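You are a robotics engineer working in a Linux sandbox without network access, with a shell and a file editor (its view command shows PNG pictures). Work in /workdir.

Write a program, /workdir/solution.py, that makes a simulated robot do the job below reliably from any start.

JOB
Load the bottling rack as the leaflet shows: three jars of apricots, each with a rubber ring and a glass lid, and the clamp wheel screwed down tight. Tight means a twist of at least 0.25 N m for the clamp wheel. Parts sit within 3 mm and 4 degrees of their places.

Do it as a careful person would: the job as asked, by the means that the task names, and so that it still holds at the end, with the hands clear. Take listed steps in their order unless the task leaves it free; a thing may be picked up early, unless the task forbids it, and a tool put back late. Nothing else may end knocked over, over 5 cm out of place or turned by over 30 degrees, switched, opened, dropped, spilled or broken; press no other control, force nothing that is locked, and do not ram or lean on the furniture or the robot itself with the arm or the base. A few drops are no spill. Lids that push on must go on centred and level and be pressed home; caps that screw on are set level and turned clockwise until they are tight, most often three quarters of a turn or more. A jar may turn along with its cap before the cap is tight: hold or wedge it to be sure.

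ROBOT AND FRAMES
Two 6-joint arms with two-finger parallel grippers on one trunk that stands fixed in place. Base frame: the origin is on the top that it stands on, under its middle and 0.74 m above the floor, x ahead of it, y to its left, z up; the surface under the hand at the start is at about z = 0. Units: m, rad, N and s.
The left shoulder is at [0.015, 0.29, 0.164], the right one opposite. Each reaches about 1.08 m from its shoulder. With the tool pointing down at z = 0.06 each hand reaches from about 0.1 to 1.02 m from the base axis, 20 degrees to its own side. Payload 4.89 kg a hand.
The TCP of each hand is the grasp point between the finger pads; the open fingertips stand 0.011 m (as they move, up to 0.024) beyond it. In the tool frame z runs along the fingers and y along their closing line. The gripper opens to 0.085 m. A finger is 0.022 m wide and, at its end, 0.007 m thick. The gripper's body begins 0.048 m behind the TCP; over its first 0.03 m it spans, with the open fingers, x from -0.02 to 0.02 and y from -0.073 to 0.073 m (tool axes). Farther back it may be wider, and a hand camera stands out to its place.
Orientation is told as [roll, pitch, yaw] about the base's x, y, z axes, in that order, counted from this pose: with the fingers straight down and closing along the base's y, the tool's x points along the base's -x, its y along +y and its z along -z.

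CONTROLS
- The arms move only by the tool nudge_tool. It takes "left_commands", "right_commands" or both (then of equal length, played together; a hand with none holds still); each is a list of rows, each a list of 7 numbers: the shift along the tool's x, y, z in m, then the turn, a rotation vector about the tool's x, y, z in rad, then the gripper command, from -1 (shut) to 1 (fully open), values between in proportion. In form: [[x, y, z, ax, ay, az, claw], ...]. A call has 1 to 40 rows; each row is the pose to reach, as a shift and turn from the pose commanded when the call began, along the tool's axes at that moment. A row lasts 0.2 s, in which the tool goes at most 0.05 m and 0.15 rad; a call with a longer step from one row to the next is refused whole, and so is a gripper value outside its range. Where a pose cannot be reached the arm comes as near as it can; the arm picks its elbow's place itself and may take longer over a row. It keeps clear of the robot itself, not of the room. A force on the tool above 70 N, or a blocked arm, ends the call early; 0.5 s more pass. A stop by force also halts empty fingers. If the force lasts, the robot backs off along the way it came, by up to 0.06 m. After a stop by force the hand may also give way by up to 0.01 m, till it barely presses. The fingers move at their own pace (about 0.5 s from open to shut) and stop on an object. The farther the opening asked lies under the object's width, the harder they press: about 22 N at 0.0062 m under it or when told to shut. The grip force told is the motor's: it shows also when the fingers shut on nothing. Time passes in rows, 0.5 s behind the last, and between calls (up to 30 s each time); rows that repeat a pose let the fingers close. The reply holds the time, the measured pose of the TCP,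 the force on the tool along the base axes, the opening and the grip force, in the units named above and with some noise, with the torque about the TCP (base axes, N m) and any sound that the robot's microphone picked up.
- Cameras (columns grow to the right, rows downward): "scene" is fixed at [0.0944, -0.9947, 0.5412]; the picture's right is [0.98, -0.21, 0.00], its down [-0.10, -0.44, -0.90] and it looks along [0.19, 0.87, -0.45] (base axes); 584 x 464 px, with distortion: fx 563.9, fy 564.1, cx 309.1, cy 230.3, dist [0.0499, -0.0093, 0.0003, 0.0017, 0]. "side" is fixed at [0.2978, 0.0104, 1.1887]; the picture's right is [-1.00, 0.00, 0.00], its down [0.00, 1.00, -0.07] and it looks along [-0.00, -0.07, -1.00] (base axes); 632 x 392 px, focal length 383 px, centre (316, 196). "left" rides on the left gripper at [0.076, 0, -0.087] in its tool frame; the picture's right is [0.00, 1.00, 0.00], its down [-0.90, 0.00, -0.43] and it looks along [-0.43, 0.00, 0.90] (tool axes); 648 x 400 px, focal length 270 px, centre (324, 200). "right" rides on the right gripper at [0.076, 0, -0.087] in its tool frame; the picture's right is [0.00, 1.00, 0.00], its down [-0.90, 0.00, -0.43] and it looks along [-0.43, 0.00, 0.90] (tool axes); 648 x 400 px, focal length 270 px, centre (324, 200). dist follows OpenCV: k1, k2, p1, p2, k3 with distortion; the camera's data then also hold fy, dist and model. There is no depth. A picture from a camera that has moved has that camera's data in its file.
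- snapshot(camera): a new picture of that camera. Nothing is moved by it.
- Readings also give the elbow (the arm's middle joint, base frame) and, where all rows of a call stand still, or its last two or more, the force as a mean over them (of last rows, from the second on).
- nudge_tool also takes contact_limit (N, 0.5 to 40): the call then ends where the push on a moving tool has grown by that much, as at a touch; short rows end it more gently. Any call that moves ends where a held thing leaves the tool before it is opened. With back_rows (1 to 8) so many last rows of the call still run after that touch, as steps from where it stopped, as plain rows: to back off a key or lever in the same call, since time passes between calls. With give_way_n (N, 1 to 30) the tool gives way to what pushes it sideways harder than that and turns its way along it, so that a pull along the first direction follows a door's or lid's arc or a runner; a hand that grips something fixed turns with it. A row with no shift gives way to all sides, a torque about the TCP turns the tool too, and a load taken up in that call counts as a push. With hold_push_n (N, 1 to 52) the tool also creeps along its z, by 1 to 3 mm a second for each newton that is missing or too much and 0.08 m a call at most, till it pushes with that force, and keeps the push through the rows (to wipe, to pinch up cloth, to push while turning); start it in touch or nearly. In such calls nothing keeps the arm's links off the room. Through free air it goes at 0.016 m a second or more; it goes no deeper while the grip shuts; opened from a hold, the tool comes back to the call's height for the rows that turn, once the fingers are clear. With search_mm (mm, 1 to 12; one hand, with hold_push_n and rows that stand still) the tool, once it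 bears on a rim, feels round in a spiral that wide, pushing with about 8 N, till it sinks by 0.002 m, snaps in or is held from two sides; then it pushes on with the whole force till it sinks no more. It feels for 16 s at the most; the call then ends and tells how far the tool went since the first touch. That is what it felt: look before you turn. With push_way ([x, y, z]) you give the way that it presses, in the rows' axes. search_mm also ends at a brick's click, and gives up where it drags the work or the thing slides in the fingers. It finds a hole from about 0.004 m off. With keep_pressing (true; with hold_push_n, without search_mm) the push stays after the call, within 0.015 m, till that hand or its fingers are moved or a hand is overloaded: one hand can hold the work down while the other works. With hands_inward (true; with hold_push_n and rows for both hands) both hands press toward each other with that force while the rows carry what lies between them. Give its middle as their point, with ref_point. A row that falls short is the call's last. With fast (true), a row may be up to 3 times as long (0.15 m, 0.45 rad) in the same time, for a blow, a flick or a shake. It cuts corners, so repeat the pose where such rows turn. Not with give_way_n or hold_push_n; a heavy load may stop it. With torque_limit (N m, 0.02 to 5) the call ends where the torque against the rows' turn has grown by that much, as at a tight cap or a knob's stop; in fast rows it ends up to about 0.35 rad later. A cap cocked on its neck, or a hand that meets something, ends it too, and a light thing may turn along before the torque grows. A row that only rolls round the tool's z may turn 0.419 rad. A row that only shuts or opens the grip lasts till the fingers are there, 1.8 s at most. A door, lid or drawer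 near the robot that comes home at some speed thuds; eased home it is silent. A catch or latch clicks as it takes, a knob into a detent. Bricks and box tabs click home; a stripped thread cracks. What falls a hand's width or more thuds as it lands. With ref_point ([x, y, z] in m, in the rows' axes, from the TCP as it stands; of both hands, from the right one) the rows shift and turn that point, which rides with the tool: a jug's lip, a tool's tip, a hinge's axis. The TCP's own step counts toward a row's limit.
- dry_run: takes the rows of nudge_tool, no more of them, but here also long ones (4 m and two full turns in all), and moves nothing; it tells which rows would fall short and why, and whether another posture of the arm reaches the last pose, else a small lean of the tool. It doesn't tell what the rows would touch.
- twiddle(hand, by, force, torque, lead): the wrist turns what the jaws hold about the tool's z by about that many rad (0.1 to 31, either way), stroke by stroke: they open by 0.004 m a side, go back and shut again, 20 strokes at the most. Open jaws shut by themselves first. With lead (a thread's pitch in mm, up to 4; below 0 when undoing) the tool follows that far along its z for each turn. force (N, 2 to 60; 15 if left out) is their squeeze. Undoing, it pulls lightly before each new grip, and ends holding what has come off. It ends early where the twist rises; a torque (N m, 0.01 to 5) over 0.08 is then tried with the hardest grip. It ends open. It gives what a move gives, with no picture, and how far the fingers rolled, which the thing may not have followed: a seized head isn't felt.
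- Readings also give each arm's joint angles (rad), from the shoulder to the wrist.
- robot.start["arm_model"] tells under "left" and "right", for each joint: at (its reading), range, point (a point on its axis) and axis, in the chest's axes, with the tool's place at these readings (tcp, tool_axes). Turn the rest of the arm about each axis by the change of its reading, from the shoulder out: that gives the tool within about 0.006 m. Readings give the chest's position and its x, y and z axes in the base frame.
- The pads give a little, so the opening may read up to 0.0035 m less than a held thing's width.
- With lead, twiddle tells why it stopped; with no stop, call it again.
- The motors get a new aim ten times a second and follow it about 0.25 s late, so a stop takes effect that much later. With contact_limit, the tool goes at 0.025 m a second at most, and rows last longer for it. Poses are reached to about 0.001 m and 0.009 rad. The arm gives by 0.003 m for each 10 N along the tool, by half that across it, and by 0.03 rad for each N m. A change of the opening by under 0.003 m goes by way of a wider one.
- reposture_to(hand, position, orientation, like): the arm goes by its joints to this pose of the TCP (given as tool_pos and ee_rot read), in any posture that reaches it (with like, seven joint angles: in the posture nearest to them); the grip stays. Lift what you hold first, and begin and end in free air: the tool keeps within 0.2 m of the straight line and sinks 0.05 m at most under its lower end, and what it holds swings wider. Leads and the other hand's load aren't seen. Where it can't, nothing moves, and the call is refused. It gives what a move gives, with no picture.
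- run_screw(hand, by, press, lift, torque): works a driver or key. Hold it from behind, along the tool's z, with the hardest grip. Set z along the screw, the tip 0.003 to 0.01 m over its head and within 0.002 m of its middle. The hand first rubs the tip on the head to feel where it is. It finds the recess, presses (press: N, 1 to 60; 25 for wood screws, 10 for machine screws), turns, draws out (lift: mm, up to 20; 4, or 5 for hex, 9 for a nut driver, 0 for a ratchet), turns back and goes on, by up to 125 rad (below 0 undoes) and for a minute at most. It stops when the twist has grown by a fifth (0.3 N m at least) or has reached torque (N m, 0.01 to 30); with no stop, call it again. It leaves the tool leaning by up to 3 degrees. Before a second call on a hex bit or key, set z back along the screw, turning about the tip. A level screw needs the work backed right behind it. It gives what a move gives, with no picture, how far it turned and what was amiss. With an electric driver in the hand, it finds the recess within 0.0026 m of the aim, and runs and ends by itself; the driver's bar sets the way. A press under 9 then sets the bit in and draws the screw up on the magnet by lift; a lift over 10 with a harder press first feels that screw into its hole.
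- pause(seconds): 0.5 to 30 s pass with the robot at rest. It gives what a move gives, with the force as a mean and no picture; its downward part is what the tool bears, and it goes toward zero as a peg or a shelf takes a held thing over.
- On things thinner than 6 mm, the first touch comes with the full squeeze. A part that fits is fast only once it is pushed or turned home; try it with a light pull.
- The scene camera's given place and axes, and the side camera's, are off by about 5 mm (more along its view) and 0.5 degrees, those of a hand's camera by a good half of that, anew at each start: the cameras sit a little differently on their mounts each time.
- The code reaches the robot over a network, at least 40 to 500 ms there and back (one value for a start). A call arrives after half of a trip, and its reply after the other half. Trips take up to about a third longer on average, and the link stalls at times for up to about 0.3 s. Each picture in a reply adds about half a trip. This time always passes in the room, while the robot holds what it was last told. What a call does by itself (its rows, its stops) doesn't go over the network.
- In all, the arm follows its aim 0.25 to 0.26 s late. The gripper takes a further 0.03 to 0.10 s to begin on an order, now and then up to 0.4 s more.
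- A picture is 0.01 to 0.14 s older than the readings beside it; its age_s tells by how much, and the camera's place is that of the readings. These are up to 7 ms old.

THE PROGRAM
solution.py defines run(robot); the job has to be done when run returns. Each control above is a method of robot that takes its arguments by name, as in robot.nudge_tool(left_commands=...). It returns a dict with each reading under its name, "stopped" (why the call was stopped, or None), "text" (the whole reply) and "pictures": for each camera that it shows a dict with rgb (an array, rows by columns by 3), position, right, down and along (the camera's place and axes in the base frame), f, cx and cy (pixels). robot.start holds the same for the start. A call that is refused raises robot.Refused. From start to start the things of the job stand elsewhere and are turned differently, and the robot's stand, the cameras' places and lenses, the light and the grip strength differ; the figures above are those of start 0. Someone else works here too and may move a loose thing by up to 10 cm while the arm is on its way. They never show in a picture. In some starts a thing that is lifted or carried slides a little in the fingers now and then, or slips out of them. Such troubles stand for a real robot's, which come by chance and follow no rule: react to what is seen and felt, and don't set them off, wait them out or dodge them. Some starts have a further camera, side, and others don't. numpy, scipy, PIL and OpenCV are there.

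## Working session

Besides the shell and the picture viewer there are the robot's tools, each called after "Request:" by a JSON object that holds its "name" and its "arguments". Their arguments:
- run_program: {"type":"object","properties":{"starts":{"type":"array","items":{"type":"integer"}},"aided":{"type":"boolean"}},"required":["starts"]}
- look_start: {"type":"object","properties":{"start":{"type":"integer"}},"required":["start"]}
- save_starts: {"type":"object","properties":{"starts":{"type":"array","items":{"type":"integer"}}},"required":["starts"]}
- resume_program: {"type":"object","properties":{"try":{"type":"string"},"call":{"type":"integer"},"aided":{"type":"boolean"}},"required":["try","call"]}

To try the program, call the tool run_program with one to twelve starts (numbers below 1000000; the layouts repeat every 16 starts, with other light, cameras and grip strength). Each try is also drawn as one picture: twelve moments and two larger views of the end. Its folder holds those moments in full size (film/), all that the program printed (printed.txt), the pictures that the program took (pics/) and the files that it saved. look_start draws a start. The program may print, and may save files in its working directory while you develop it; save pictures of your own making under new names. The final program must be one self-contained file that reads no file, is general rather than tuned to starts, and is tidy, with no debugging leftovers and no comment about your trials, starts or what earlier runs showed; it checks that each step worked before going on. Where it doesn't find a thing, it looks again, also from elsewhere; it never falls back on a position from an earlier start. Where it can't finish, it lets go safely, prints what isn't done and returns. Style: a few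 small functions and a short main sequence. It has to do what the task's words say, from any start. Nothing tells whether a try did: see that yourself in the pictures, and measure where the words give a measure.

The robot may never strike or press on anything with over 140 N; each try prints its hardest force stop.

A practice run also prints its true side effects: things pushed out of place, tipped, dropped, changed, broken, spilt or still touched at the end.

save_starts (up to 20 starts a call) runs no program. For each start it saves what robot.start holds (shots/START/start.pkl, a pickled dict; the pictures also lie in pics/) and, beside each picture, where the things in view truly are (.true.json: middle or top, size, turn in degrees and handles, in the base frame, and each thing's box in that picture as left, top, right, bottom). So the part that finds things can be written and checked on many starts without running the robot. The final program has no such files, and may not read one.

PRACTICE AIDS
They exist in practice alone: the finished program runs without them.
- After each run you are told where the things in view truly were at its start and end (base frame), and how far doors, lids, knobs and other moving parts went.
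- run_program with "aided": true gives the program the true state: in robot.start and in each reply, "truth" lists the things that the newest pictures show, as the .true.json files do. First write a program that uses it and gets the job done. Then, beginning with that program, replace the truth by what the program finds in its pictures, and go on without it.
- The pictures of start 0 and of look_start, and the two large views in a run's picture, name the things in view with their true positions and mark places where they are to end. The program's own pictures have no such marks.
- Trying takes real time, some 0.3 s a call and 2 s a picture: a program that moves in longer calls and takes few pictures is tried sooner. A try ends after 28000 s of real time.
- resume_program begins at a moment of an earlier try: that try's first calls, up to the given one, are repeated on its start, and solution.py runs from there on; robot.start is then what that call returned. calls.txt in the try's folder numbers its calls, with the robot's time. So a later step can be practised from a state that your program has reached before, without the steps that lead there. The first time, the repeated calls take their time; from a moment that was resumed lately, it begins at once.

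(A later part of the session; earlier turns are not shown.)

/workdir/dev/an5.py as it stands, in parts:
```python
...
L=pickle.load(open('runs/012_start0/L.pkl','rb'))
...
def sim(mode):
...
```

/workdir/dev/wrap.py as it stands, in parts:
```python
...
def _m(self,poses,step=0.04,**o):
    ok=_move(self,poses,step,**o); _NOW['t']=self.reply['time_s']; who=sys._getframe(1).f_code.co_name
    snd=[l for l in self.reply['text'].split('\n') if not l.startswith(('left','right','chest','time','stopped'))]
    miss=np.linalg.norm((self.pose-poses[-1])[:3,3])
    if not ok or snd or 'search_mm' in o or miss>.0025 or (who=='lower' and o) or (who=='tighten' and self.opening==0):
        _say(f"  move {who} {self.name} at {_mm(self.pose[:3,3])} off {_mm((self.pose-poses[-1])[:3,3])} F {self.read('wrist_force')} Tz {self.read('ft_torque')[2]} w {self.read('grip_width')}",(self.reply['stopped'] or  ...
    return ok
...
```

```bash
cd /workdir; cut -c1-150 runs/013_start7/trace.txt | sed -n '/== ring 0/,$p' | grep -v "plan_pick\|== " | cut -c1-135 | awk 'NR<=34 || NR>=66'
```

```text
  194   [22] pick ring q 0.88 at 261.7 -215.2 17.5 d 0.6 0.5 0.0 tilt 0.0 | err 0.7 -0.2 0.0 ttilt 0
  204   [23] pick ring q 0.58 at 261.6 -215.5 17.5 d -0.3 -0.0 0.0 tilt 0.0 | err 0.6 -0.5 0.0 ttilt 0
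  206   move grip right at 261.5 -215.4 40.8 off -0.1 0.1 3.0 F [-0.1, -0.6, 5.1] Tz 0.07 w 0.0 the force on the tool passed its limit 
  208   move grip right at 261.7 -215.6 41.7 off 0.2 -0.2 0.9 F [-0.1, -0.8, 0.3] Tz -0.01 w 0.0706  ['stops so far: 1, the hardest at 
  209   move let_go right at 261.2 -215.6 127.4 off -0.4 -0.1 0.4 F [0.8, 0.0, 1.1] Tz -0.01 w 0.0706  ['stops so far: 1, the hardest a
  211   move grip right at 261.2 -215.6 127.3 off -0.3 -0.1 0.2 F [0.7, -0.1, 0.2] Tz 0.0 w 0.0855  ['stops so far: 1, the hardest at 7
  211 pick FAILED
  214   move travel right at 261.8 -217.1 127.7 off -0.2 -1.1 0.7 F [-0.1, 0.7, 0.5] Tz -0.04 w 0.0855  ['stops so far: 1, the hardest 
  214   [24] pick ring q 0.88 at 261.2 -216.6 17.5 d -0.7 0.7 0.0 tilt 0.0 | err 0.2 -0.6 0.0 ttilt 0
  216   move settle right at 260.8 -217.2 127.8 off -0.4 -0.6 0.8 F [0.1, 0.1, 0.2] Tz 0.01 w 0.0705  ['stops so far: 1, the hardest at
  217   move settle right at 260.9 -217.2 127.7 off -0.3 -0.6 0.7 F [-0.2, -0.3, -0.3] Tz 0.0 w 0.0705  ['stops so far: 1, the hardest 
  218   move settle right at 261.2 -216.3 127.1 off -0.0 0.3 0.1 F [-0.2, -0.7, 0.2] Tz 0.01 w 0.0705  ['stops so far: 1, the hardest a
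  222   move pick right at 261.0 -216.4 36.9 off -0.2 0.2 -0.8 F [-0.6, 0.0, 0.6] Tz 0.04 w 0.0705  ['stops so far: 1, the hardest at 7
  223   move settle right at 260.9 -216.4 36.9 off -0.3 0.2 -0.8 F [-0.6, 0.7, 0.8] Tz 0.0 w 0.0705  ['stops so far: 1, the hardest at 
  223   [25] pick ring q 0.56 at 260.9 -216.6 17.5 d -0.0 0.3 0.0 tilt 0.0 | err -0.1 -0.6 0.0 ttilt 0
  225   move grip right at 261.5 -216.3 36.8 off 0.4 0.2 -0.7 F [0.0, -0.6, 0.2] Tz -0.01 w 0.0523  ['stops so far: 1, the hardest at 7
  226   move pick right at 260.9 -216.7 68.4 off -0.3 -0.1 0.7 F [-0.4, 0.2, 0.0] Tz 0.01 w 0.0523  ['stops so far: 1, the hardest at 7
  226 pick held 0.4 -0.0 19.3 w 0.0523
  231   move travel right at 385.7 -18.1 139.9 off -1.1 -0.5 0.6 F [0.1, -0.4, -0.6] Tz 0.0 w 0.0523  ['stops so far: 1, the hardest at
  231   [26] place ring q 0.56 at 386.8 -17.5 120.6 d 1.6 0.2 0.0 tilt 7.7 | err 1.6 0.5 -0.9 ttilt 7
  231   [26] find_seat stand q 0.50 at 290.9 -32.2 0.0 d -0.9 1.8 0.0 tilt 0.0 | err -0.1 1.8 -0.0 ttilt 0
  231   [26] find_seat jar q 0.96 at 343.0 -30.7 6.0 d 0.1 -0.7 0.0 tilt 0.0 | err -0.0 0.3 -0.0 ttilt 0
  233   move lower right at 344.4 -30.1 103.2 off 0.1 2.1 -0.0 F [-0.7, -0.3, 0.7] Tz 0.03 w 0.0523  ['stops so far: 1, the hardest at 
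  234   move settle right at 345.1 -31.5 98.4 off 0.8 0.7 -0.8 F [-0.4, -0.5, 0.0] Tz 0.01 w 0.0523  ['stops so far: 1, the hardest at 
  235   move settle right at 345.1 -31.5 98.4 off 0.8 0.7 -0.8 F [0.8, 0.4, -0.4] Tz 0.05 w 0.0523  ['stops so far: 1, the hardest at 7
  236   move settle right at 344.0 -32.9 99.5 off -0.3 -0.7 0.3 F [0.3, -0.7, 0.6] Tz -0.01 w 0.0523  ['stops so far: 1, the hardest at
  237   move settle right at 345.3 -32.4 99.5 off 1.0 -0.2 0.3 F [0.4, -0.1, -0.9] Tz 0.01 w 0.0523  ['stops so far: 1, the hardest at 
  239   move lower right at 346.2 -32.4 88.6 off 1.9 -0.2 11.4 F [-0.4, 0.0, 0.2] Tz 0.0 w 0.0523 the force on the tool changed by as m
  239 lower True 1.9 -0.2 3.4
  241   move grip right at 346.2 -32.3 88.5 off 0.0 0.1 -0.1 F [-0.3, 0.4, 0.8] Tz 0.0 w 0.07  ['stops so far: 1, the hardest at 70 N']
  243   move let_go right at 344.6 -32.5 148.4 off -1.6 -0.1 -0.2 F [0.4, 0.4, 0.2] Tz -0.02 w 0.07  ['stops so far: 1, the hardest at 
  244   move grip right at 344.6 -32.4 148.3 off -1.1 0.0 -0.2 F [-0.2, -0.1, 0.7] Tz 0.02 w 0.085  ['stops so far: 1, the hardest at 7
  244   [27] is_seated ring q 0.78 at 343.5 -32.3 66.0 d 0.5 -2.3 0.0 tilt 0.0 | err 0.5 -0.3 -0.5 ttilt 0
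  256   move travel right at -233.2 -691.0 339.5 off 1.7 -0.6 -0.5 F [-0.5, 0.6, 0.2] Tz 0.0 w 0.085  ['stops so far: 1, the hardest at
  310   move settle left at 264.2 13.4 100.4 off 0.0 1.3 -0.2 F [-0.3, -0.2, -0.9] Tz -0.03 w 0.0529  ['stops so far: 1, the hardest at
  311   move settle left at 264.5 12.3 101.2 off 0.3 0.2 0.6 F [-0.3, 0.3, 0.4] Tz -0.02 w 0.0529  ['stops so far: 1, the hardest at 70
  314   move lower left at 264.6 12.2 88.8 off 0.4 0.1 10.2 F [0.1, -0.5, 0.9] Tz -0.02 w 0.0529 the force on the tool changed by as mu
  314 lower True 0.4 0.1 2.2
  315   move grip left at 264.5 12.2 88.8 off -0.1 0.0 0.0 F [-0.2, -0.2, 0.2] Tz 0.01 w 0.0702  ['stops so far: 1, the hardest at 70 N
  316   move let_go left at 263.1 12.1 147.6 off -1.5 -0.1 -1.2 F [0.0, -0.3, -0.6] Tz 0.01 w 0.0702  ['stops so far: 1, the hardest at
  318   move grip left at 263.1 12.1 147.5 off -1.0 -0.1 -0.9 F [-0.9, 0.7, 0.2] Tz 0.01 w 0.0853  ['stops so far: 1, the hardest at 70
  318   [33] is_seated ring q 0.76 at 263.6 10.4 66.0 d -0.3 -0.6 0.0 tilt 0.0 | err 0.6 -0.6 -0.5 ttilt 0
  322   move travel left at 270.1 -385.5 125.5 off 0.1 0.5 -1.5 F [-0.2, 0.2, -0.2] Tz -0.03 w 0.0853  ['stops so far: 1, the hardest a
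  322   [34] pick ring q 0.83 at 271.0 -386.5 17.5 d 0.1 -1.1 0.0 tilt 0.0 | err -0.0 -0.5 0.0 ttilt 0
  324   move settle left at 271.6 -386.6 126.9 off 0.6 -0.1 -0.1 F [0.0, -0.1, 0.8] Tz 0.02 w 0.0702  ['stops so far: 1, the hardest at
  325   move settle left at 271.6 -386.5 126.9 off 0.6 -0.0 -0.1 F [-0.1, -0.3, -0.4] Tz 0.01 w 0.0702  ['stops so far: 1, the hardest 
  326   move settle left at 271.6 -386.5 126.9 off 0.6 -0.0 -0.1 F [-0.5, -0.3, -0.2] Tz 0.0 w 0.0702  ['stops so far: 1, the hardest a
  327   move settle left at 271.5 -386.5 126.8 off 0.5 -0.0 -0.2 F [-0.1, 0.2, 0.3] Tz -0.03 w 0.0702  ['stops so far: 1, the hardest a
  332   move pick left at 271.3 -387.0 38.3 off 0.3 -0.5 0.6 F [0.0, 0.2, 0.2] Tz 0.0 w 0.0702  ['stops so far: 1, the hardest at 70 N'
  332   move settle left at 271.4 -386.9 38.2 off 0.4 -0.4 0.5 F [0.0, -0.6, -0.9] Tz -0.02 w 0.0702  ['stops so far: 1, the hardest at
  334   move settle left at 271.6 -386.3 37.5 off 0.6 0.2 -0.2 F [0.0, 0.4, 0.1] Tz -0.02 w 0.0702  ['stops so far: 1, the hardest at 7
  334   move settle left at 270.7 -386.5 37.6 off -0.3 -0.0 -0.1 F [0.1, 0.1, -0.4] Tz 0.03 w 0.0702  ['stops so far: 1, the hardest at
  334   [35] pick ring q 0.57 at 271.2 -386.5 17.5 d 0.1 0.2 0.0 tilt 0.0 | err 0.2 -0.5 0.0 ttilt 0
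  336   move grip left at 270.7 -386.6 37.7 off -0.2 -0.1 0.0 F [-0.1, -0.1, 0.2] Tz -0.04 w 0.0519  ['stops so far: 1, the hardest at 
  338   move pick left at 271.1 -387.2 67.9 off 0.1 -0.7 0.2 F [0.2, -0.2, -0.4] Tz 0.0 w 0.0519  ['stops so far: 1, the hardest at 70 
  338 pick held 0.1 -0.0 20.2 w 0.0519
  342   move travel left at 258.0 -123.7 141.1 off 0.5 -0.2 0.9 F [-0.1, 0.0, -0.2] Tz 0.02 w 0.0519  ['stops so far: 1, the hardest at
  342   [36] place ring q 0.47 at 258.1 -124.6 120.9 d 0.9 0.3 0.0 tilt 2.2 | err 0.1 -1.5 -0.6 ttilt 3
  342   [36] find_seat stand q 0.46 at 292.0 -34.1 0.0 d 1.2 -0.8 0.0 tilt 0.0 | err 1.0 -0.1 -0.0 ttilt 0
  342   [36] find_seat jar q 0.76 at 268.6 -80.4 6.0 d -0.2 0.6 0.0 tilt 0.0 | err 0.6 -0.4 -0.0 ttilt 0
  344   move lower left at 267.0 -80.0 105.1 off -1.0 0.1 0.9 F [-0.2, -0.5, 0.1] Tz 0.02 w 0.0519  ['stops so far: 1, the hardest at 7
  345   move settle left at 267.2 -80.2 101.0 off -0.8 -0.1 0.8 F [-0.2, 0.0, 1.1] Tz -0.02 w 0.0519  ['stops so far: 1, the hardest at
  346   move settle left at 267.2 -80.2 101.0 off -0.8 -0.1 0.8 F [-0.1, 0.0, -0.2] Tz 0.04 w 0.0519  ['stops so far: 1, the hardest at
  347   move settle left at 268.1 -80.0 99.9 off 0.1 0.1 -0.3 F [-0.5, 0.2, -0.4] Tz -0.01 w 0.0519  ['stops so far: 1, the hardest at 
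  349   move lower left at 268.0 -80.3 87.1 off -0.0 -0.2 8.9 F [-0.2, 0.5, 0.4] Tz 0.01 w 0.0519 the force on the tool changed by as m
  349 lower True -0.0 -0.2 0.9
  350   move grip left at 268.0 -80.4 87.1 off 0.0 -0.1 0.0 F [-0.5, -0.3, -0.7] Tz 0.01 w 0.0705  ['stops so far: 1, the hardest at 70
  352   move let_go left at 268.5 -79.8 147.1 off 0.5 0.5 0.0 F [-0.7, 0.3, -0.4] Tz 0.0 w 0.0705  ['stops so far: 1, the hardest at 70
  354   move grip left at 268.5 -79.8 147.0 off 0.4 0.4 -0.1 F [-0.1, 0.0, -1.1] Tz -0.02 w 0.0853  ['stops so far: 1, the hardest at 7
  354   [37] is_seated ring q 0.66 at 267.9 -79.5 66.0 d -0.6 -0.4 0.0 tilt 0.0 | err -0.1 -0.5 -0.5 ttilt 0
  359   move travel left at 457.8 -38.0 127.4 off -2.2 -0.0 0.4 F [0.1, 0.3, -0.6] Tz -0.01 w 0.0853  ['stops so far: 1, the hardest at
  359   [38] pick lid q 0.76 at 457.2 -36.3 0.0 d -3.2 0.1 0.0 tilt 0.0 | err 0.2 -0.3 0.0 ttilt 0
  360   move settle left at 458.3 -36.5 127.5 off 1.1 -0.2 0.5 F [0.4, -0.4, -0.3] Tz -0.01 w 0.0704  ['stops so far: 1, the hardest at
  361   move settle left at 458.3 -36.5 127.5 off 1.1 -0.2 0.5 F [0.2, 0.1, -0.6] Tz 0.0 w 0.0704  ['stops so far: 1, the hardest at 70
  362   move settle left at 458.3 -36.5 127.5 off 1.1 -0.2 0.5 F [0.1, 0.2, 0.4] Tz 0.01 w 0.0704  ['stops so far: 1, the hardest at 70
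  363   move settle left at 458.1 -36.0 127.4 off 0.9 0.3 0.4 F [-0.6, -0.1, 0.1] Tz 0.02 w 0.0704  ['stops so far: 1, the hardest at 7
  369   move pick left at 457.7 -36.1 23.6 off 0.5 0.2 0.4 F [-0.3, 0.1, 0.4] Tz 0.02 w 0.0704  ['stops so far: 1, the hardest at 70 N'
  370   move settle left at 457.7 -36.1 23.6 off 0.5 0.2 0.4 F [-0.2, -0.3, -0.5] Tz 0.01 w 0.0704  ['stops so far: 1, the hardest at 7
  370   [39] pick lid q 0.68 at 457.2 -36.1 0.0 d -0.1 0.1 0.0 tilt 0.0 | err 0.2 -0.1 0.0 ttilt 0
  372   move grip left at 457.4 -35.7 22.8 off 0.0 0.5 -0.5 F [0.5, 0.0, 1.3] Tz 0.0 w 0.0543  ['stops so far: 1, the hardest at 70 N']
  373   move pick left at 457.8 -36.9 53.5 off 0.6 -0.6 0.3 F [-0.3, -0.3, -1.2] Tz 0.0 w 0.0543  ['stops so far: 1, the hardest at 70 
  373 pick held -0.2 -0.0 22.8 w 0.0543
  376   move travel left at 387.9 -42.6 141.9 off 0.2 -0.9 -0.9 F [-0.4, -0.3, 0.0] Tz -0.01 w 0.0543  ['stops so far: 1, the hardest a
  376   [40] place lid q 0.83 at 387.9 -42.7 118.2 d 0.0 0.0 -0.9 tilt 0.3 | err 1.0 -0.7 -0.8 ttilt 0
  376   [40] find_seat stand q 0.45 at 291.6 -32.5 0.0 d -0.4 1.7 0.0 tilt 0.0 | err 0.6 1.5 -0.0 ttilt 0
  376   [40] find_seat ring q 0.72 at 343.7 -31.8 66.0 d 0.1 -1.5 0.0 tilt 0.0 | err 0.7 0.2 -0.5 ttilt 0
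  378   move lower left at 343.5 -30.6 107.6 off -0.0 1.1 -0.1 F [-0.5, 0.4, 0.5] Tz 0.02 w 0.0543  ['stops so far: 1, the hardest at 7
  379   move settle left at 343.5 -30.4 103.3 off -0.0 1.3 -0.4 F [0.3, 0.4, -0.3] Tz -0.01 w 0.0543  ['stops so far: 1, the hardest at
  380   move settle left at 343.8 -31.6 103.2 off 0.3 0.1 -0.5 F [0.0, 0.4, -0.5] Tz -0.02 w 0.0543  ['stops so far: 1, the hardest at 
  382   move lower left at 343.7 -32.4 91.8 off 0.2 -0.7 7.1 F [0.3, 0.0, 0.8] Tz 0.0 w 0.0543 the force on the tool changed by as much
  382 lower True 0.2 -0.7 -0.9
  384   move grip left at 343.7 -32.4 91.8 off 0.0 0.0 0.0 F [-1.1, 0.3, 0.0] Tz 0.01 w 0.0708  ['stops so far: 1, the hardest at 70 N'
  386   move let_go left at 343.2 -32.0 152.5 off -0.5 0.4 0.7 F [0.7, 0.2, 0.6] Tz 0.0 w 0.0708  ['stops so far: 1, the hardest at 70 
  387   move grip left at 343.2 -32.1 152.5 off -0.4 0.2 0.5 F [0.1, 0.5, 0.0] Tz 0.02 w 0.0852  ['stops so far: 1, the hardest at 70 N
  388   move grip left at 343.1 -32.1 152.4 off -0.3 0.1 0.2 F [0.3, 0.0, -0.6] Tz 0.01 w 0.0103  ['stops so far: 1, the hardest at 70 
  390   move feel_top left at 344.0 -30.2 122.5 off 0.5 0.1 0.0 F [0.2, 0.1, 0.2] Tz 0.02 w 0.0103  ['stops so far: 1, the hardest at 7
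  393   move feel_top left at 343.0 -30.6 106.9 off -0.5 -0.3 7.4 F [-0.1, -0.3, 1.2] Tz 0.01 w 0.0103 the force on the tool changed by
  394   move feel_top left at 343.4 -30.2 147.5 off -0.1 0.1 0.0 F [0.2, -0.7, 0.1] Tz -0.01 w 0.0103  ['stops so far: 1, the hardest a
  396   move grip left at 343.4 -30.2 147.4 off -0.1 0.0 -0.1 F [0.4, 0.5, 0.1] Tz -0.03 w 0.0853  ['stops so far: 1, the hardest at 70
  396 feel_top 82.4
  399   move travel left at 454.7 -224.8 126.6 off 0.7 1.2 -0.4 F [-0.2, 0.3, -0.4] Tz 0.0 w 0.0853  ['stops so far: 1, the hardest at 
  399   [41] pick lid q 0.75 at 458.9 -224.7 0.0 d -3.1 1.6 0.0 tilt 0.0 | err -0.1 0.3 0.0 ttilt 0
  400   move settle left at 459.1 -224.6 128.2 off 0.2 0.1 1.2 F [0.3, 0.5, -0.5] Tz 0.01 w 0.0703  ['stops so far: 1, the hardest at 7
  406   move pick left at 460.2 -225.5 23.1 off 1.3 -0.8 -0.1 F [0.2, 0.3, 0.4] Tz 0.04 w 0.0703  ['stops so far: 1, the hardest at 70 
  407   move settle left at 459.3 -225.8 23.2 off 0.4 -1.1 -0.0 F [-0.6, -0.2, -0.4] Tz 0.0 w 0.0703  ['stops so far: 1, the hardest at
  408   move settle left at 459.3 -225.8 23.1 off 0.4 -1.1 -0.1 F [-0.5, 0.4, -0.5] Tz 0.01 w 0.0703  ['stops so far: 1, the hardest at
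  409   move settle left at 459.0 -224.8 23.1 off 0.1 -0.1 -0.1 F [0.6, -0.1, 0.7] Tz 0.02 w 0.0703  ['stops so far: 1, the hardest at 
  409   [42] pick lid q 0.49 at 459.0 -225.5 0.0 d 0.6 -0.5 0.0 tilt 0.0 | err 0.0 -0.5 0.0 ttilt 0
  411   move grip left at 459.0 -225.0 23.3 off 0.1 -0.3 0.1 F [-0.6, 0.6, 0.1] Tz -0.01 w 0.0537  ['stops so far: 1, the hardest at 70
  412   move pick left at 458.7 -224.6 53.2 off -0.2 0.1 -0.0 F [-0.2, 0.0, -0.4] Tz -0.01 w 0.0537  ['stops so far: 1, the hardest at 
  412 pick held 0.2 -0.0 23.3 w 0.0537
  416   move travel left at 295.7 -16.1 143.2 off -0.8 3.9 -0.1 F [0.3, 0.3, -1.0] Tz -0.02 w 0.0537  ['stops so far: 1, the hardest at
  416   [43] place lid q 0.55 at 295.4 -16.0 120.4 d -0.0 -0.0 0.5 tilt 0.5 | err -0.5 0.1 0.4 ttilt 0
  416   [43] find_seat stand q 0.47 at 290.7 -33.5 0.0 d -0.9 -0.9 0.0 tilt 0.0 | err -0.3 0.5 -0.0 ttilt 0
  416   [43] find_seat ring q 0.74 at 263.8 11.3 66.0 d 0.2 -1.4 0.0 tilt 0.0 | err 0.8 0.3 -0.5 ttilt 0
  418   move lower left at 264.7 8.1 105.3 off 0.7 -3.0 -1.5 F [0.7, 0.4, 0.3] Tz -0.01 w 0.0537  ['stops so far: 1, the hardest at 70 
  419   move settle left at 264.1 9.2 102.6 off 0.1 -1.9 -0.2 F [0.5, -0.8, -0.8] Tz -0.01 w 0.0537  ['stops so far: 1, the hardest at 
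  420   move settle left at 265.0 9.9 102.3 off 1.0 -1.2 -0.5 F [-0.2, 0.8, -0.4] Tz 0.02 w 0.0537  ['stops so far: 1, the hardest at 7
  421   move settle left at 264.8 10.7 102.5 off 0.8 -0.4 -0.3 F [-0.6, -1.1, -0.1] Tz 0.01 w 0.0537  ['stops so far: 1, the hardest at
  422   move settle left at 264.8 10.8 103.2 off 0.8 -0.3 0.4 F [0.0, 0.0, 0.1] Tz -0.02 w 0.0537  ['stops so far: 1, the hardest at 70
  424   move lower left at 263.7 10.6 92.3 off -0.3 -0.5 8.5 F [-0.9, 0.4, 0.4] Tz -0.03 w 0.0537 the force on the tool changed by as m
  424 lower True -0.3 -0.5 0.5
  426   move grip left at 263.7 10.6 92.3 off 0.0 0.0 0.0 F [0.8, 0.6, 0.8] Tz 0.0 w 0.0701  ['stops so far: 1, the hardest at 70 N']
  427   move let_go left at 265.1 12.6 152.2 off 1.4 2.0 -0.1 F [-0.3, 0.2, 0.1] Tz 0.01 w 0.0701  ['stops so far: 1, the hardest at 70
  428   move grip left at 265.1 12.6 152.2 off 1.0 1.4 -0.1 F [-0.2, 0.8, -0.6] Tz -0.01 w 0.0852  ['stops so far: 1, the hardest at 70
  430   move grip left at 265.1 12.6 152.1 off 0.7 1.0 -0.1 F [0.9, 0.1, 0.0] Tz 0.0 w 0.0098  ['stops so far: 1, the hardest at 70 N']
  431   move feel_top left at 263.4 11.1 123.3 off 0.6 0.7 0.8 F [-0.7, 0.2, 0.6] Tz 0.01 w 0.0098  ['stops so far: 1, the hardest at 7
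  434   move feel_top left at 262.4 9.3 107.1 off -0.4 -1.1 7.6 F [-0.9, -0.6, 1.0] Tz 0.02 w 0.0098 the force on the tool changed by a
  435   move feel_top left at 263.1 10.7 147.2 off 0.3 0.3 -0.3 F [-0.3, -0.5, -0.3] Tz -0.02 w 0.0098  ['stops so far: 1, the hardest 
  437   move grip left at 263.1 10.7 147.1 off 0.2 0.2 -0.3 F [-0.1, 0.0, -0.9] Tz 0.0 w 0.0853  ['stops so far: 1, the hardest at 70 N
  437 feel_top 82.5
  437   dry left [ 0.86 -1.43  0.02 -1.6   0.  ] 11 row 9: the arm would meet the other arm; short by 0.016 m and 0.07 rad; no 
  437   dry left [ 0.86 -1.43  0.02 -1.86  0.  ] 12 row 10: the arm would meet the other arm; short by 0.027 m and 0.122 rad; n
  437   dry left [ 0.86 -1.43  0.02 -2.13  0.  ] 13 row 11: the arm would meet the other arm; short by 0.033 m and 0.157 rad; n
  437   dry left [ 0.86 -1.43  0.02 -2.39  0.  ] 14 row 12: the arm would meet the other arm; short by 0.033 m and 0.175 rad; n
  437   dry left [ 0.86 -1.43  0.02 -1.34  0.  ] 10 row 10: the arm would meet the other arm; short by 0.142 m and 0.0 rad; no 
  437   dry left [ 0.8  -1.34  0.02  1.96  0.35] 12 row 10: the arm would meet the other arm; short by 0.005 m and 0.017 rad; n
  437   dry left [ 0.79 -1.3   0.02  1.92  0.5 ] 12 row 10: the arm would meet the other arm; short by 0.003 m and 0.0 rad; no 
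  437   dry left [ 0.85 -1.29  0.02  1.39  0.5 ] 10 row 10: the arm would meet the other arm; short by 0.06 m and 0.0 rad; anot
  437   dry left [ 0.82 -1.29  0.02  1.65  0.5 ] 11 row 11: the arm would meet the other arm; short by 0.066 m and 0.0 rad; ano
  443   move travel left at 190.2 -425.5 124.8 off 0.4 -0.7 -2.2 F [-0.3, 0.2, -0.4] Tz -0.01 w 0.0853  ['stops so far: 1, the hardest 
  443   [44] pick lid q 0.86 at 179.0 -427.9 -0.0 d -2.9 0.9 0.0 tilt 0.0 | err 1.0 -0.9 -0.0 ttilt 0
  445   move settle left at 190.7 -423.8 126.9 off -0.1 0.9 -0.1 F [-0.4, -0.8, 0.2] Tz 0.0 w 0.0706  ['stops so far: 1, the hardest at
  446   move settle left at 190.2 -425.2 126.6 off -0.6 -0.5 -0.4 F [0.6, -0.1, -0.3] Tz -0.01 w 0.0706  ['stops so far: 1, the hardest
  447   move settle left at 190.3 -425.2 126.5 off -0.5 -0.5 -0.5 F [-0.1, -0.2, -0.2] Tz -0.03 w 0.0706  ['stops so far: 1, the hardes
  448   move settle left at 190.9 -424.2 126.9 off 0.1 0.5 -0.1 F [-0.6, 1.0, 0.1] Tz -0.02 w 0.0706  ['stops so far: 1, the hardest at
  454   move pick left at 190.4 -424.6 24.3 off -0.4 0.1 1.0 F [0.5, 1.1, -0.2] Tz -0.03 w 0.0706  ['stops so far: 1, the hardest at 70
  454   move settle left at 190.4 -424.6 24.4 off -0.4 0.1 1.1 F [0.0, 0.3, 0.7] Tz -0.02 w 0.0706  ['stops so far: 1, the hardest at 7
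  454   [45] pick lid q 0.51 at 179.4 -426.4 -0.0 d 0.8 1.3 -0.0 tilt 0.0 | err 1.4 0.6 -0.0 ttilt 0
  457   move grip left at 190.6 -424.6 24.6 off -0.1 0.1 1.0 F [-0.6, 0.1, 3.0] Tz 0.04 w 0.0533  ['stops so far: 1, the hardest at 70 
  458   move pick left at 190.5 -424.5 46.4 off -0.3 0.2 -6.9 F [2.0, -3.4, -14.7] Tz -0.01 w 0.0533  ['stops so far: 1, the hardest at
  458 pick held -5.4 0.0 26.9 w 0.0533
  463   move travel left at 293.5 -165.6 144.6 off 0.8 -0.1 0.0 F [0.3, 0.2, -0.5] Tz -0.01 w 0.0537  ['stops so far: 1, the hardest at
  463   [46] place lid q 0.33 at 289.6 -154.3 126.6 d -0.0 -0.0 6.7 tilt 1.2 | err -0.3 2.8 8.6 ttilt 51
  463   [46] find_seat stand q 0.34 at 290.9 -35.3 0.0 d 0.1 -1.9 0.0 tilt 0.0 | err -0.1 -1.3 -0.0 ttilt 0
  463   [46] find_seat ring q 0.78 at 268.4 -79.3 66.0 d -2.6 0.4 0.0 tilt 0.0 | err 0.4 -0.3 -0.5 ttilt 0
  465   move lower left at 273.8 -91.3 109.9 off 1.9 -0.4 1.3 F [0.7, -1.6, 8.4] Tz 0.01 w 0.053  ['stops so far: 1, the hardest at 70 
  466   move settle left at 272.2 -91.1 105.4 off 0.3 -0.2 0.8 F [2.1, -1.2, 7.9] Tz -0.06 w 0.0538  ['stops so far: 1, the hardest at 
  468   move lower left at 271.5 -90.1 101.9 off -0.4 0.8 16.3 F [0.1, -0.2, -0.9] Tz 0.03 w 0.0538 the force on the tool changed by as
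  485   move lower left at 270.9 -90.2 93.1 off -0.6 -0.1 -8.8 F [3.3, 2.8, 6.1] Tz -0.02 w 0.0538  ['the left tool went since the firs
  485 lower True -1.0 0.7 -0.5
  487   move grip left at 270.9 -90.4 93.1 off 0.0 -0.2 0.0 F [-0.4, -0.7, -0.5] Tz 0.01 w 0.0703  ['stops so far: 1, the hardest at 70
  489   move let_go left at 269.2 -89.1 150.8 off -1.7 1.2 -2.3 F [-0.4, -0.3, -0.2] Tz 0.02 w 0.0703  ['stops so far: 1, the hardest a
  490   move grip left at 269.2 -89.1 150.7 off -1.2 0.8 -1.7 F [0.2, -0.7, -0.7] Tz 0.01 w 0.0854  ['stops so far: 1, the hardest at 7
  492   move grip left at 269.2 -89.1 150.6 off -0.8 0.6 -1.3 F [0.3, 0.6, 0.8] Tz 0.0 w 0.0101  ['stops so far: 1, the hardest at 70 N
  493   move feel_top left at 272.6 -96.1 115.5 off 0.7 -0.2 -1.6 F [-0.1, -0.4, 0.3] Tz -0.02 w 0.0101  ['stops so far: 1, the hardest
  495   move feel_top left at 271.4 -96.2 108.5 off -0.5 -0.3 14.4 F [0.4, 0.0, 0.5] Tz -0.02 w 0.0101 the force on the tool changed by
  496   move feel_top left at 272.1 -95.6 142.8 off 0.2 0.3 0.7 F [0.1, -0.6, 0.2] Tz 0.0 w 0.0101  ['stops so far: 1, the hardest at 7
  498   move grip left at 272.2 -95.6 142.7 off 0.3 0.2 0.4 F [-0.1, -0.2, 0.1] Tz 0.0 w 0.0853  ['stops so far: 1, the hardest at 70 N
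  498 feel_top 82.5
  501   move travel left at 436.2 171.7 128.7 off 0.2 -0.3 1.7 F [1.0, -1.2, 0.2] Tz -0.02 w 0.0853  ['stops so far: 1, the hardest at 
  501   [47] pick wheel q 0.90 at 436.6 173.9 0.0 d 0.6 0.0 0.0 tilt 0.0 | err -0.4 -0.1 0.0 ttilt 0
  504   move settle left at 437.2 173.0 126.9 off 0.6 -0.9 -0.1 F [0.2, -0.7, 0.5] Tz 0.0 w 0.0525  ['stops so far: 1, the hardest at 7
  504   move settle left at 436.7 173.8 126.7 off 0.1 -0.1 -0.3 F [0.4, 0.3, 0.8] Tz 0.0 w 0.0525  ['stops so far: 1, the hardest at 70
  509   move pick left at 436.5 174.5 40.5 off -0.1 0.6 -0.5 F [-0.9, -0.1, 0.2] Tz 0.01 w 0.0525  ['stops so far: 1, the hardest at 70
  510   move settle left at 436.5 174.5 40.5 off -0.1 0.6 -0.5 F [0.6, 0.0, 0.6] Tz 0.0 w 0.0525  ['stops so far: 1, the hardest at 70 
  511   move settle left at 436.7 173.7 40.4 off 0.1 -0.2 -0.6 F [0.0, -0.5, -0.1] Tz -0.01 w 0.0525  ['stops so far: 1, the hardest at
  511   [48] pick wheel q 0.64 at 437.0 174.0 0.0 d 0.3 0.3 0.0 tilt 0.0 | err -0.0 0.0 0.0 ttilt 0
  513   move grip left at 436.7 173.7 40.6 off 0.1 -0.1 -0.2 F [-0.3, -0.1, 0.3] Tz 0.02 w 0.0358  ['stops so far: 1, the hardest at 70
  514   move pick left at 436.8 174.0 70.6 off 0.2 0.1 -0.4 F [-0.2, -0.1, -1.9] Tz 0.0 w 0.0358  ['stops so far: 1, the hardest at 70 
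  514 pick held 0.2 -0.0 40.6 w 0.0358
  518   move travel left at 322.7 -66.5 162.0 off -0.8 0.1 1.4 F [-0.2, -0.6, -1.9] Tz -0.03 w 0.0358  ['stops so far: 1, the hardest a
  518   [49] place wheel q 0.48 at 322.6 -66.3 121.6 d 0.0 -0.0 0.2 tilt 0.2 | err -0.4 -0.3 0.6 ttilt 0
  518   [49] find_seat stand q 0.47 at 290.9 -32.8 0.0 d 0.2 2.5 0.0 tilt 0.0 | err -0.1 1.2 -0.0 ttilt 0
  520   move lower left at 291.4 -31.8 147.5 off 0.4 1.3 -1.6 F [0.3, 0.4, -1.8] Tz 0.02 w 0.0358  ['stops so far: 1, the hardest at 70
  521   move settle left at 291.9 -32.8 145.0 off 0.9 0.3 -0.1 F [0.6, 0.7, -2.1] Tz -0.01 w 0.0358  ['stops so far: 1, the hardest at 
  522   move settle left at 292.0 -32.8 145.0 off 1.0 0.3 -0.1 F [-0.1, 0.1, -1.8] Tz 0.04 w 0.0358  ['stops so far: 1, the hardest at 
  523   move settle left at 291.6 -33.0 144.3 off 0.6 0.1 -0.8 F [0.8, 0.6, -2.4] Tz -0.01 w 0.0358  ['stops so far: 1, the hardest at 
  524   move settle left at 291.0 -34.0 145.0 off 0.0 -0.9 -0.1 F [0.0, 1.6, -2.5] Tz 0.0 w 0.0358  ['stops so far: 1, the hardest at 7
  526   move lower left at 291.2 -33.6 128.3 off 0.2 -0.5 8.2 F [2.4, -1.0, -2.2] Tz -0.01 w 0.0358 the force on the tool changed by as
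  526 lower True 0.2 -0.5 0.2
  528   move grip left at 291.2 -33.6 128.3 off 0.0 0.0 0.0 F [-0.6, -0.1, -0.2] Tz -0.01 w 0.0525  ['stops so far: 1, the hardest at 7
  529   move let_go left at 290.7 -32.6 188.6 off -0.5 1.0 0.3 F [-0.6, -0.2, -0.5] Tz 0.0 w 0.0525  ['stops so far: 1, the hardest at 
  531   move grip left at 290.7 -32.6 188.6 off -0.4 0.7 0.2 F [0.4, 0.0, 0.2] Tz -0.01 w 0.0852  ['stops so far: 1, the hardest at 70 
  531   [50] is_seated wheel q 0.46 at 291.5 -33.6 87.7 d 0.5 -0.7 0.0 tilt 0.0 | err 0.5 0.4 -0.3 ttilt 0
  533   move travel left at 289.0 -33.2 169.9 off -1.9 -0.4 -0.1 F [0.3, 0.7, 0.4] Tz -0.03 w 0.0852  ['stops so far: 1, the hardest at
  533   [51] tighten wheel q 0.46 at 291.1 -33.9 87.7 d 0.1 -1.1 0.0 tilt 0.0 | err 0.1 0.1 -0.3 ttilt 0
  534   move tighten left at 290.4 -33.7 169.9 off -0.7 0.2 -0.1 F [-1.2, -0.5, -0.1] Tz 0.0 w 0.0523  ['stops so far: 1, the hardest a
  537   move tighten left at 291.5 -33.8 128.5 off 0.4 0.1 -0.2 F [0.3, 0.8, 0.6] Tz 0.02 w 0.0523  ['stops so far: 1, the hardest at 7
  554   move tighten left at 292.0 -34.3 128.0 off 0.9 -0.4 -0.1 F [0.5, -0.5, 0.4] Tz -0.02 w 0.0518  ['stops so far: 1, the hardest a
  572   move tighten left at 290.4 -33.7 128.4 off -0.7 0.2 0.1 F [-0.1, 0.1, 0.3] Tz 0.01 w 0.0515  ['stops so far: 1, the hardest at 
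  590   move tighten left at 290.8 -33.3 128.1 off -0.3 0.6 0.0 F [0.7, -0.3, 0.2] Tz -0.02 w 0.0516  ['stops so far: 1, the hardest at
  609   move tighten left at 291.3 -34.8 127.6 off 0.2 -0.9 0.4 F [0.3, 0.1, 0.9] Tz -0.02 w 0.0525  ['stops so far: 1, the hardest at 
  628   move tighten left at 292.0 -33.6 127.9 off 0.9 0.3 0.0 F [0.2, 0.0, -0.5] Tz -0.01 w 0.0524  ['stops so far: 1, the hardest at 
  646   move tighten left at 291.0 -33.9 127.7 off -0.1 0.0 0.1 F [0.7, 0.1, 0.8] Tz 0.01 w 0.0523  ['stops so far: 1, the hardest at 7
  664   move tighten left at 290.1 -33.3 127.5 off -1.0 0.6 -0.3 F [0.0, 0.2, 0.0] Tz 0.02 w 0.0523  ['stops so far: 1, the hardest at 
  683   move tighten left at 291.3 -34.2 127.9 off 0.2 -0.3 0.5 F [0.8, -0.1, -0.1] Tz 0.0 w 0.0529  ['stops so far: 1, the hardest at 
  697   move tighten left at 290.8 -33.3 128.4 off -0.3 0.6 -0.1 F [-0.4, -0.5, -0.7] Tz 0.03 w 0.0518  ['stops so far: 1, the hardest 
  699   move grip left at 291.0 -33.0 128.6 off 0.0 0.7 0.1 F [-0.9, -1.4, 0.8] Tz -0.27 w 0.0353  ['stops so far: 1, the hardest at 70
  700   move tighten left at 291.3 -33.4 128.7 off 0.3 0.1 0.2 F [0.7, -0.6, -0.3] Tz 0.55 w 0.0358  ['stops so far: 1, the hardest at 
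  701   move grip left at 291.3 -33.4 128.7 off 0.2 0.1 0.1 F [0.6, 0.6, 0.2] Tz 0.0 w 0.0526  ['stops so far: 1, the hardest at 70 N']
  703   move let_go left at 291.4 -34.6 187.8 off 0.2 -1.1 -0.8 F [-0.7, -0.4, 0.2] Tz 0.0 w 0.0526  ['stops so far: 1, the hardest at 
  705   move grip left at 291.4 -34.6 187.7 off 0.2 -0.8 -0.7 F [-0.3, 0.2, 0.4] Tz 0.01 w 0.0853  ['stops so far: 1, the hardest at 70
  705   [52] tighten wheel q 0.50 at 290.6 -32.5 83.4 d -0.4 1.4 -0.3 tilt 0.0 | err -0.4 0.5 0.4 ttilt 0
  706   move run left at 290.2 -34.6 338.2 off -1.1 -0.6 -1.8 F [0.2, 0.3, -0.5] Tz 0.01 w 0.0853  ['stops so far: 1, the hardest at 70
  707   move run right at -233.6 -690.9 339.4 off 0.0 -0.1 -0.6 F [-1.1, 1.0, 0.4] Tz 0.0 w 0.085  ['stops so far: 1, the hardest at 70
```

```bash
cd /workdir; sed -i "s/if not l.startswith(('left','right','chest','time','stopped'))\]/if not l.startswith(('left','right','chest','time','stopped','stops so far','hardest press'))]/" dev/wrap.py; cat >> dev/an5.py <<'E'
print('====')
E=sim('mmc')
for i in range(24,72):
    if i%8 in (0,3,4,5,6,7):
        l=L[i]; d=(l['after']-l['before'])[:3,3]
        print(i,(E[i]-E[24:32].mean(0)).round(1), 'mv',(d*1000).round() if i%8==0 else '')
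E
python3 dev/an5.py | sed -n '/====/,$p'
```

```text
====
24 [-0.3  0.2 -0.2 -1.1  1.2  1.3] mv [-190.  446.  -29.]
27 [ 0.2 -0.6  0.4  0.9 -0.1  0.6] mv 
28 [-0.3  0.   0.   3.  -1.4 -0.1] mv 
29 [ 0.2  0.5 -0.7  5.  -2.8 -0.7] mv 
30 [ 0.  -0.4  0.3 -0.8 -1.2 -1.6] mv 
31 [ 0.   0.2  0.4 -4.7  1.7 -2. ] mv 
32 [-2.3 -0.6  0.7 -2.8  7.8  4.9] mv [ -47. -519.   12.]
35 [-2.1 -0.3  0.7 -3.4  5.8  2.8] mv 
36 [-2.  -0.2  0.7 -3.8  3.9 -0.3] mv 
37 [-1.8 -0.1  0.8 -4.3  2.  -3.4] mv 
38 [-1.6  0.   0.9 -4.2  2.5  3.2] mv 
39 [-1.4 -0.3  1.  -0.6  4.9  1.4] mv 
40 [-2.1  0.4 -0.1 -2.2  3.5 -2. ] mv [106. 612.  27.]
43 [-1.6  0.5  0.3 -1.1  0.9  6.7] mv 
44 [-1.3 -0.4  0.3 -5.9  0.   3.1] mv 
45 [ -0.8  -0.2   0.5 -10.7  -0.8  -0.4] mv 
46 [-1.3  0.5 -0.4 -1.9  5.1 -1.3] mv 
47 [-2.   0.4  0.3  3.6  2.7  6.8] mv 
48 [-0.1 -0.6 -1.1  0.3  0.3  5. ] mv [  94. -427.  -78.]
51 [ 0.5 -0.8 -1.4 -3.  -2.   3.1] mv 
52 [ 0.5  0.3 -0.9 -3.   5.1  2.5] mv 
53 [-0.1  0.4 -1.4 -6.5  2.6  1.7] mv 
54 [-0.6  0.8 -1.6  0.8 -0.8  1.7] mv 
55 [-0.3  0.7 -1.  -1.9  1.6  1.8] mv 
56 [ 0.7  1.2 -0.6 -4.2 -2.9  0.8] mv [-113.   68.   68.]
59 [ 0.8  0.9 -0.6  2.   4.4  3. ] mv 
60 [ 0.6  0.7 -0.7 -0.4 -0.3  2.9] mv 
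61 [ 0.5  0.6 -0.7 -2.7 -5.   2.9] mv 
62 [ 0.8  0.9 -0.8 -7.5  1.6  3.8] mv 
63 [ 1.3  0.4 -0.6 -0.8  1.9  6.7] mv 
64 [ 0.7  0.3 -0.6 -1.9  6.  -0. ] mv [  77. -114.  -27.]
67 [ 0.7  1.2 -0.1 -2.8  2.1  4.1] mv 
68 [ 0.6  0.6 -0.1 -2.8 -0.4  0.3] mv 
69 [ 0.5  0.9  0.  -2.7 -3.  -3.5] mv 
70 [ 0.5  0.3  0.2 -1.4  7.4  4.8] mv 
71 [0.7 0.2 0.  2.3 7.5 1.9] mv 
```

```bash
cd /workdir; cat dev/vt.py; cat > dev/sl.py <<'E'
# show log pictures: sl.py run idx...
import sys,pickle,cv2,numpy as np
L=pickle.load(open(f'/workdir/runs/{sys.argv[1]}/log.pkl','rb'))
ims=[]
for i in map(int,sys.argv[2:]):
    im=cv2.imdecode(L[i]['pic']['rgb'],1)[:,:,::-1].copy(); cv2.putText(im,f"{i} {L[i]['tag']} {L[i]['step']}",(5,20),0,.6,(0,255,255),2); ims.append(im)
if len(ims)%2 and len(ims)>1: ims.append(ims[0]*0)
cv2.imwrite('/tmp/o.png',ims[0] if len(ims)==1 else np.vstack([np.hstack(ims[k:k+2]) for k in range(0,len(ims),2)]))
E
python3 dev/sl.py 013_start7 44 45 46 23
```

```text
import sys,glob,pickle,time
exec(open('/workdir/src/a_head.py').read()+open('/workdir/src/b_vision.py').read())
np.set_printoptions(suppress=True,linewidth=200)
N={'jar':'jar of apricots','ring':'rubber ring','lid':'glass lid','wheel':'clamp wheel','stand':'iron jar stand'}
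CAMERA = np.array([[0, -0.903, -0.4297, 0.076], [1, 0, 0, 0], [0, -0.4297, 0.903, -0.0872], [0, 0, 0, 1]])
def V(l,m=None): return View(l['pic'],l['pose'],l.get('mount',CAMERA) if m is None else m,l['w'])
def tpose(t):
    return frame([*t['centre'][:2],t['foot_top_z'][0]],[0,0,np.radians(t['yaw']+90)])
def tr(l,kind): return [tpose(t) for t in l['truth'] if t['name']==N[kind]]
def draw(v,l,kind,pose,sc=3,size=200,img=None):
    im=l['pic']['rgb'][...,::-1] if img is None else cv2.cvtColor((np.clip(img,0,1)*255).astype(np.uint8),cv2.COLOR_GRAY2BGR)
    im=cv2.resize(im,None,fx=sc,fy=sc,interpolation=cv2.INTER_CUBIC)
    P=v.project(carry(pose,outline(kind,pose,v)[:,0]))
    for u in P: cv2.circle(im,tuple(np.round((u+.5)*sc-.5).astype(int)),1,(255,0,255),-1)
    c=np.clip((P.max(0)+P.min(0))/2,0,[647,399]); h=int(size*sc/2); x,y=(c*sc).astype(int)
    return cv2.copyMakeBorder(im,h,h,h,h,0)[y:y+2*h,x:x+2*h].copy()
def sheet(ims,cols,name='dev/m.png'):
    ims=list(ims)
    while len(ims)%cols: ims.append(np.zeros_like(ims[0]))
    cv2.imwrite(name,np.vstack([np.hstack(ims[r:r+cols]) for r in range(0,len(ims),cols)]))
```

View /tmp/o.png

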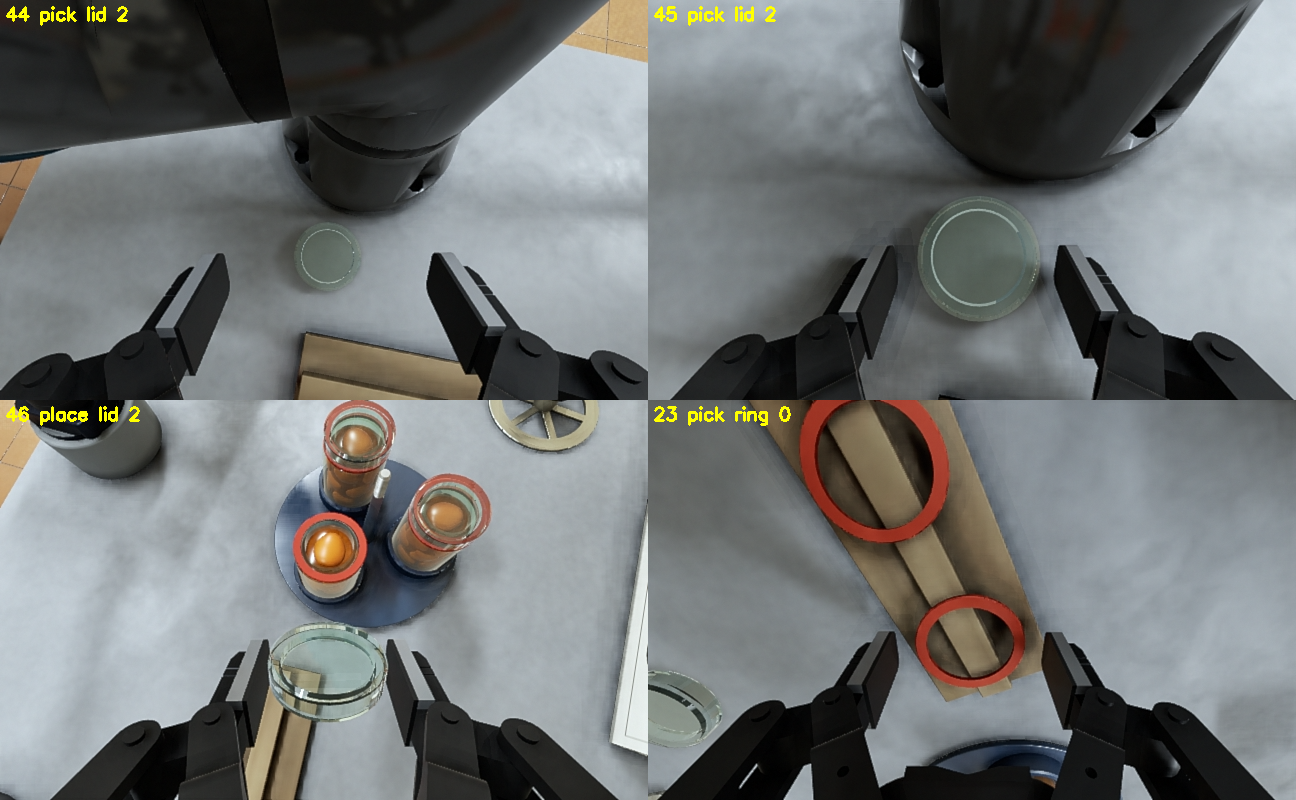

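```bash
cd /workdir; python3 - <<'E'
import pickle,numpy as np
L=pickle.load(open('runs/012_start0/L.pkl','rb'))
for b in (0,24,40,56):
    for i in [b+k for k in (0,3,4,5,6,7)]: print(i,np.round((np.array(L[i]['q'])-L[b]['q'])*1000).astype(int)[[0,1,3,4,5,6]],np.round(np.array(L[i]['row'][:6])*1000,1))
E
awk '$2>=455 && $2<=459' runs/013_start7/calls.txt; awk '$2>=203 && $2<=216' runs/013_start12/calls.txt
```

```text
0 [0 0 0 0 0 0] [ -40.5  -18.8   -1.4 -148.5  282.2  961.1]
3 [0 0 0 0 0 0] [ 0.7  0.   0.3  2.  -0.4 -0.1]
4 [-6 -5  9  6 -9 -7] [ 0.8  0.1  0.4  2.  -0.4 -0.1]
5 [ 0 -2  3  2  0  0] [-0.9 -0.7 -0.3 -4.4  4.6 -2. ]
6 [  0  12 -98 -83  -2   1] [  8.8   0.2 -28.7   2.   -0.4  -0.1]
7 [ 0 -3  3  0  0  0] [-8.7  1.  28.8  2.  -0.4 -0.1]
24 [0 0 0 0 0 0] [ 377.3  275.4  134.1   25.4 -168.8 -162.8]
27 [ 0  2 -7 -5  2  2] [ 0.7  0.2 -2.2 -2.1 -0.7  0.6]
28 [-3  0 -3 -4  2 -1] [ 0.5  0.5  0.6 -2.1 -0.7  0.6]
29 [-1  2 -5 -2  2  0] [-0.6 -0.3 -0.5 -2.1 -0.7  0.6]
30 [  0   7 -90 -77   2   0] [  3.7  -0.7 -30.5  -2.1  -0.7   0.6]
31 [-1 -2 -3  0  2 -1] [-3.2  0.8 30.9  3.9  3.3  0.6]
40 [0 0 0 0 0 0] [-268.6  553.4  -86.    16.    14.2  -72.3]
43 [  0   7 -10  -8  -4 -11] [-0.2 -0.7 -1.2  1.6  3.2  1.9]
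44 [ 3  2 -5 -1  0  3] [ 0.5 -0.2  0.5 -3.2 -1.8 -7.9]
45 [ 2  4 -5 -1  0  1] [-0.1  1.  -0.1  1.4  4.2  2.8]
46 [   0   30 -113  -96    1    0] [  7.    0.1 -28.9   1.4   4.2   2.8]
47 [ -2   6 -10 -12  -4 -11] [-6.9 -0.9 28.3 -0.7 -8.8  2.8]
56 [0 0 0 0 0 0] [  83.6  110.4  -54.3   54.   -81.2 -422.3]
59 [ -2   6  -5 -12  -7  -3] [ 1.   0.5  0.4 -2.   3.9 -0.1]
60 [ 2  0  2 -1  0  2] [-0.1  0.1  0.   2.  -8.1 -0.1]
61 [ 2  0  2 -1  0  2] [-0.2 -0.  -0.1 -1.9  3.9 -1.1]
62 [  2  20 -98 -87   1   2] [  2.   -0.1 -30.   -1.9   3.9  -1.1]
63 [-2  2 -2 -5 -9 -3] [-1.9 -0.2 29.9  7.  -0.1 -0.1]
296 456.6 s nudge_tool
297 458.0 s nudge_tool
298 458.1 s dry_run
133 203.0 s nudge_tool
134 204.4 s nudge_tool
135 206.0 s nudge_tool
136 207.4 s nudge_tool
137 207.5 s snapshot
138 207.9 s dry_run
139 212.7 s nudge_tool
140 214.4 s nudge_tool
141 214.5 s snapshot
```

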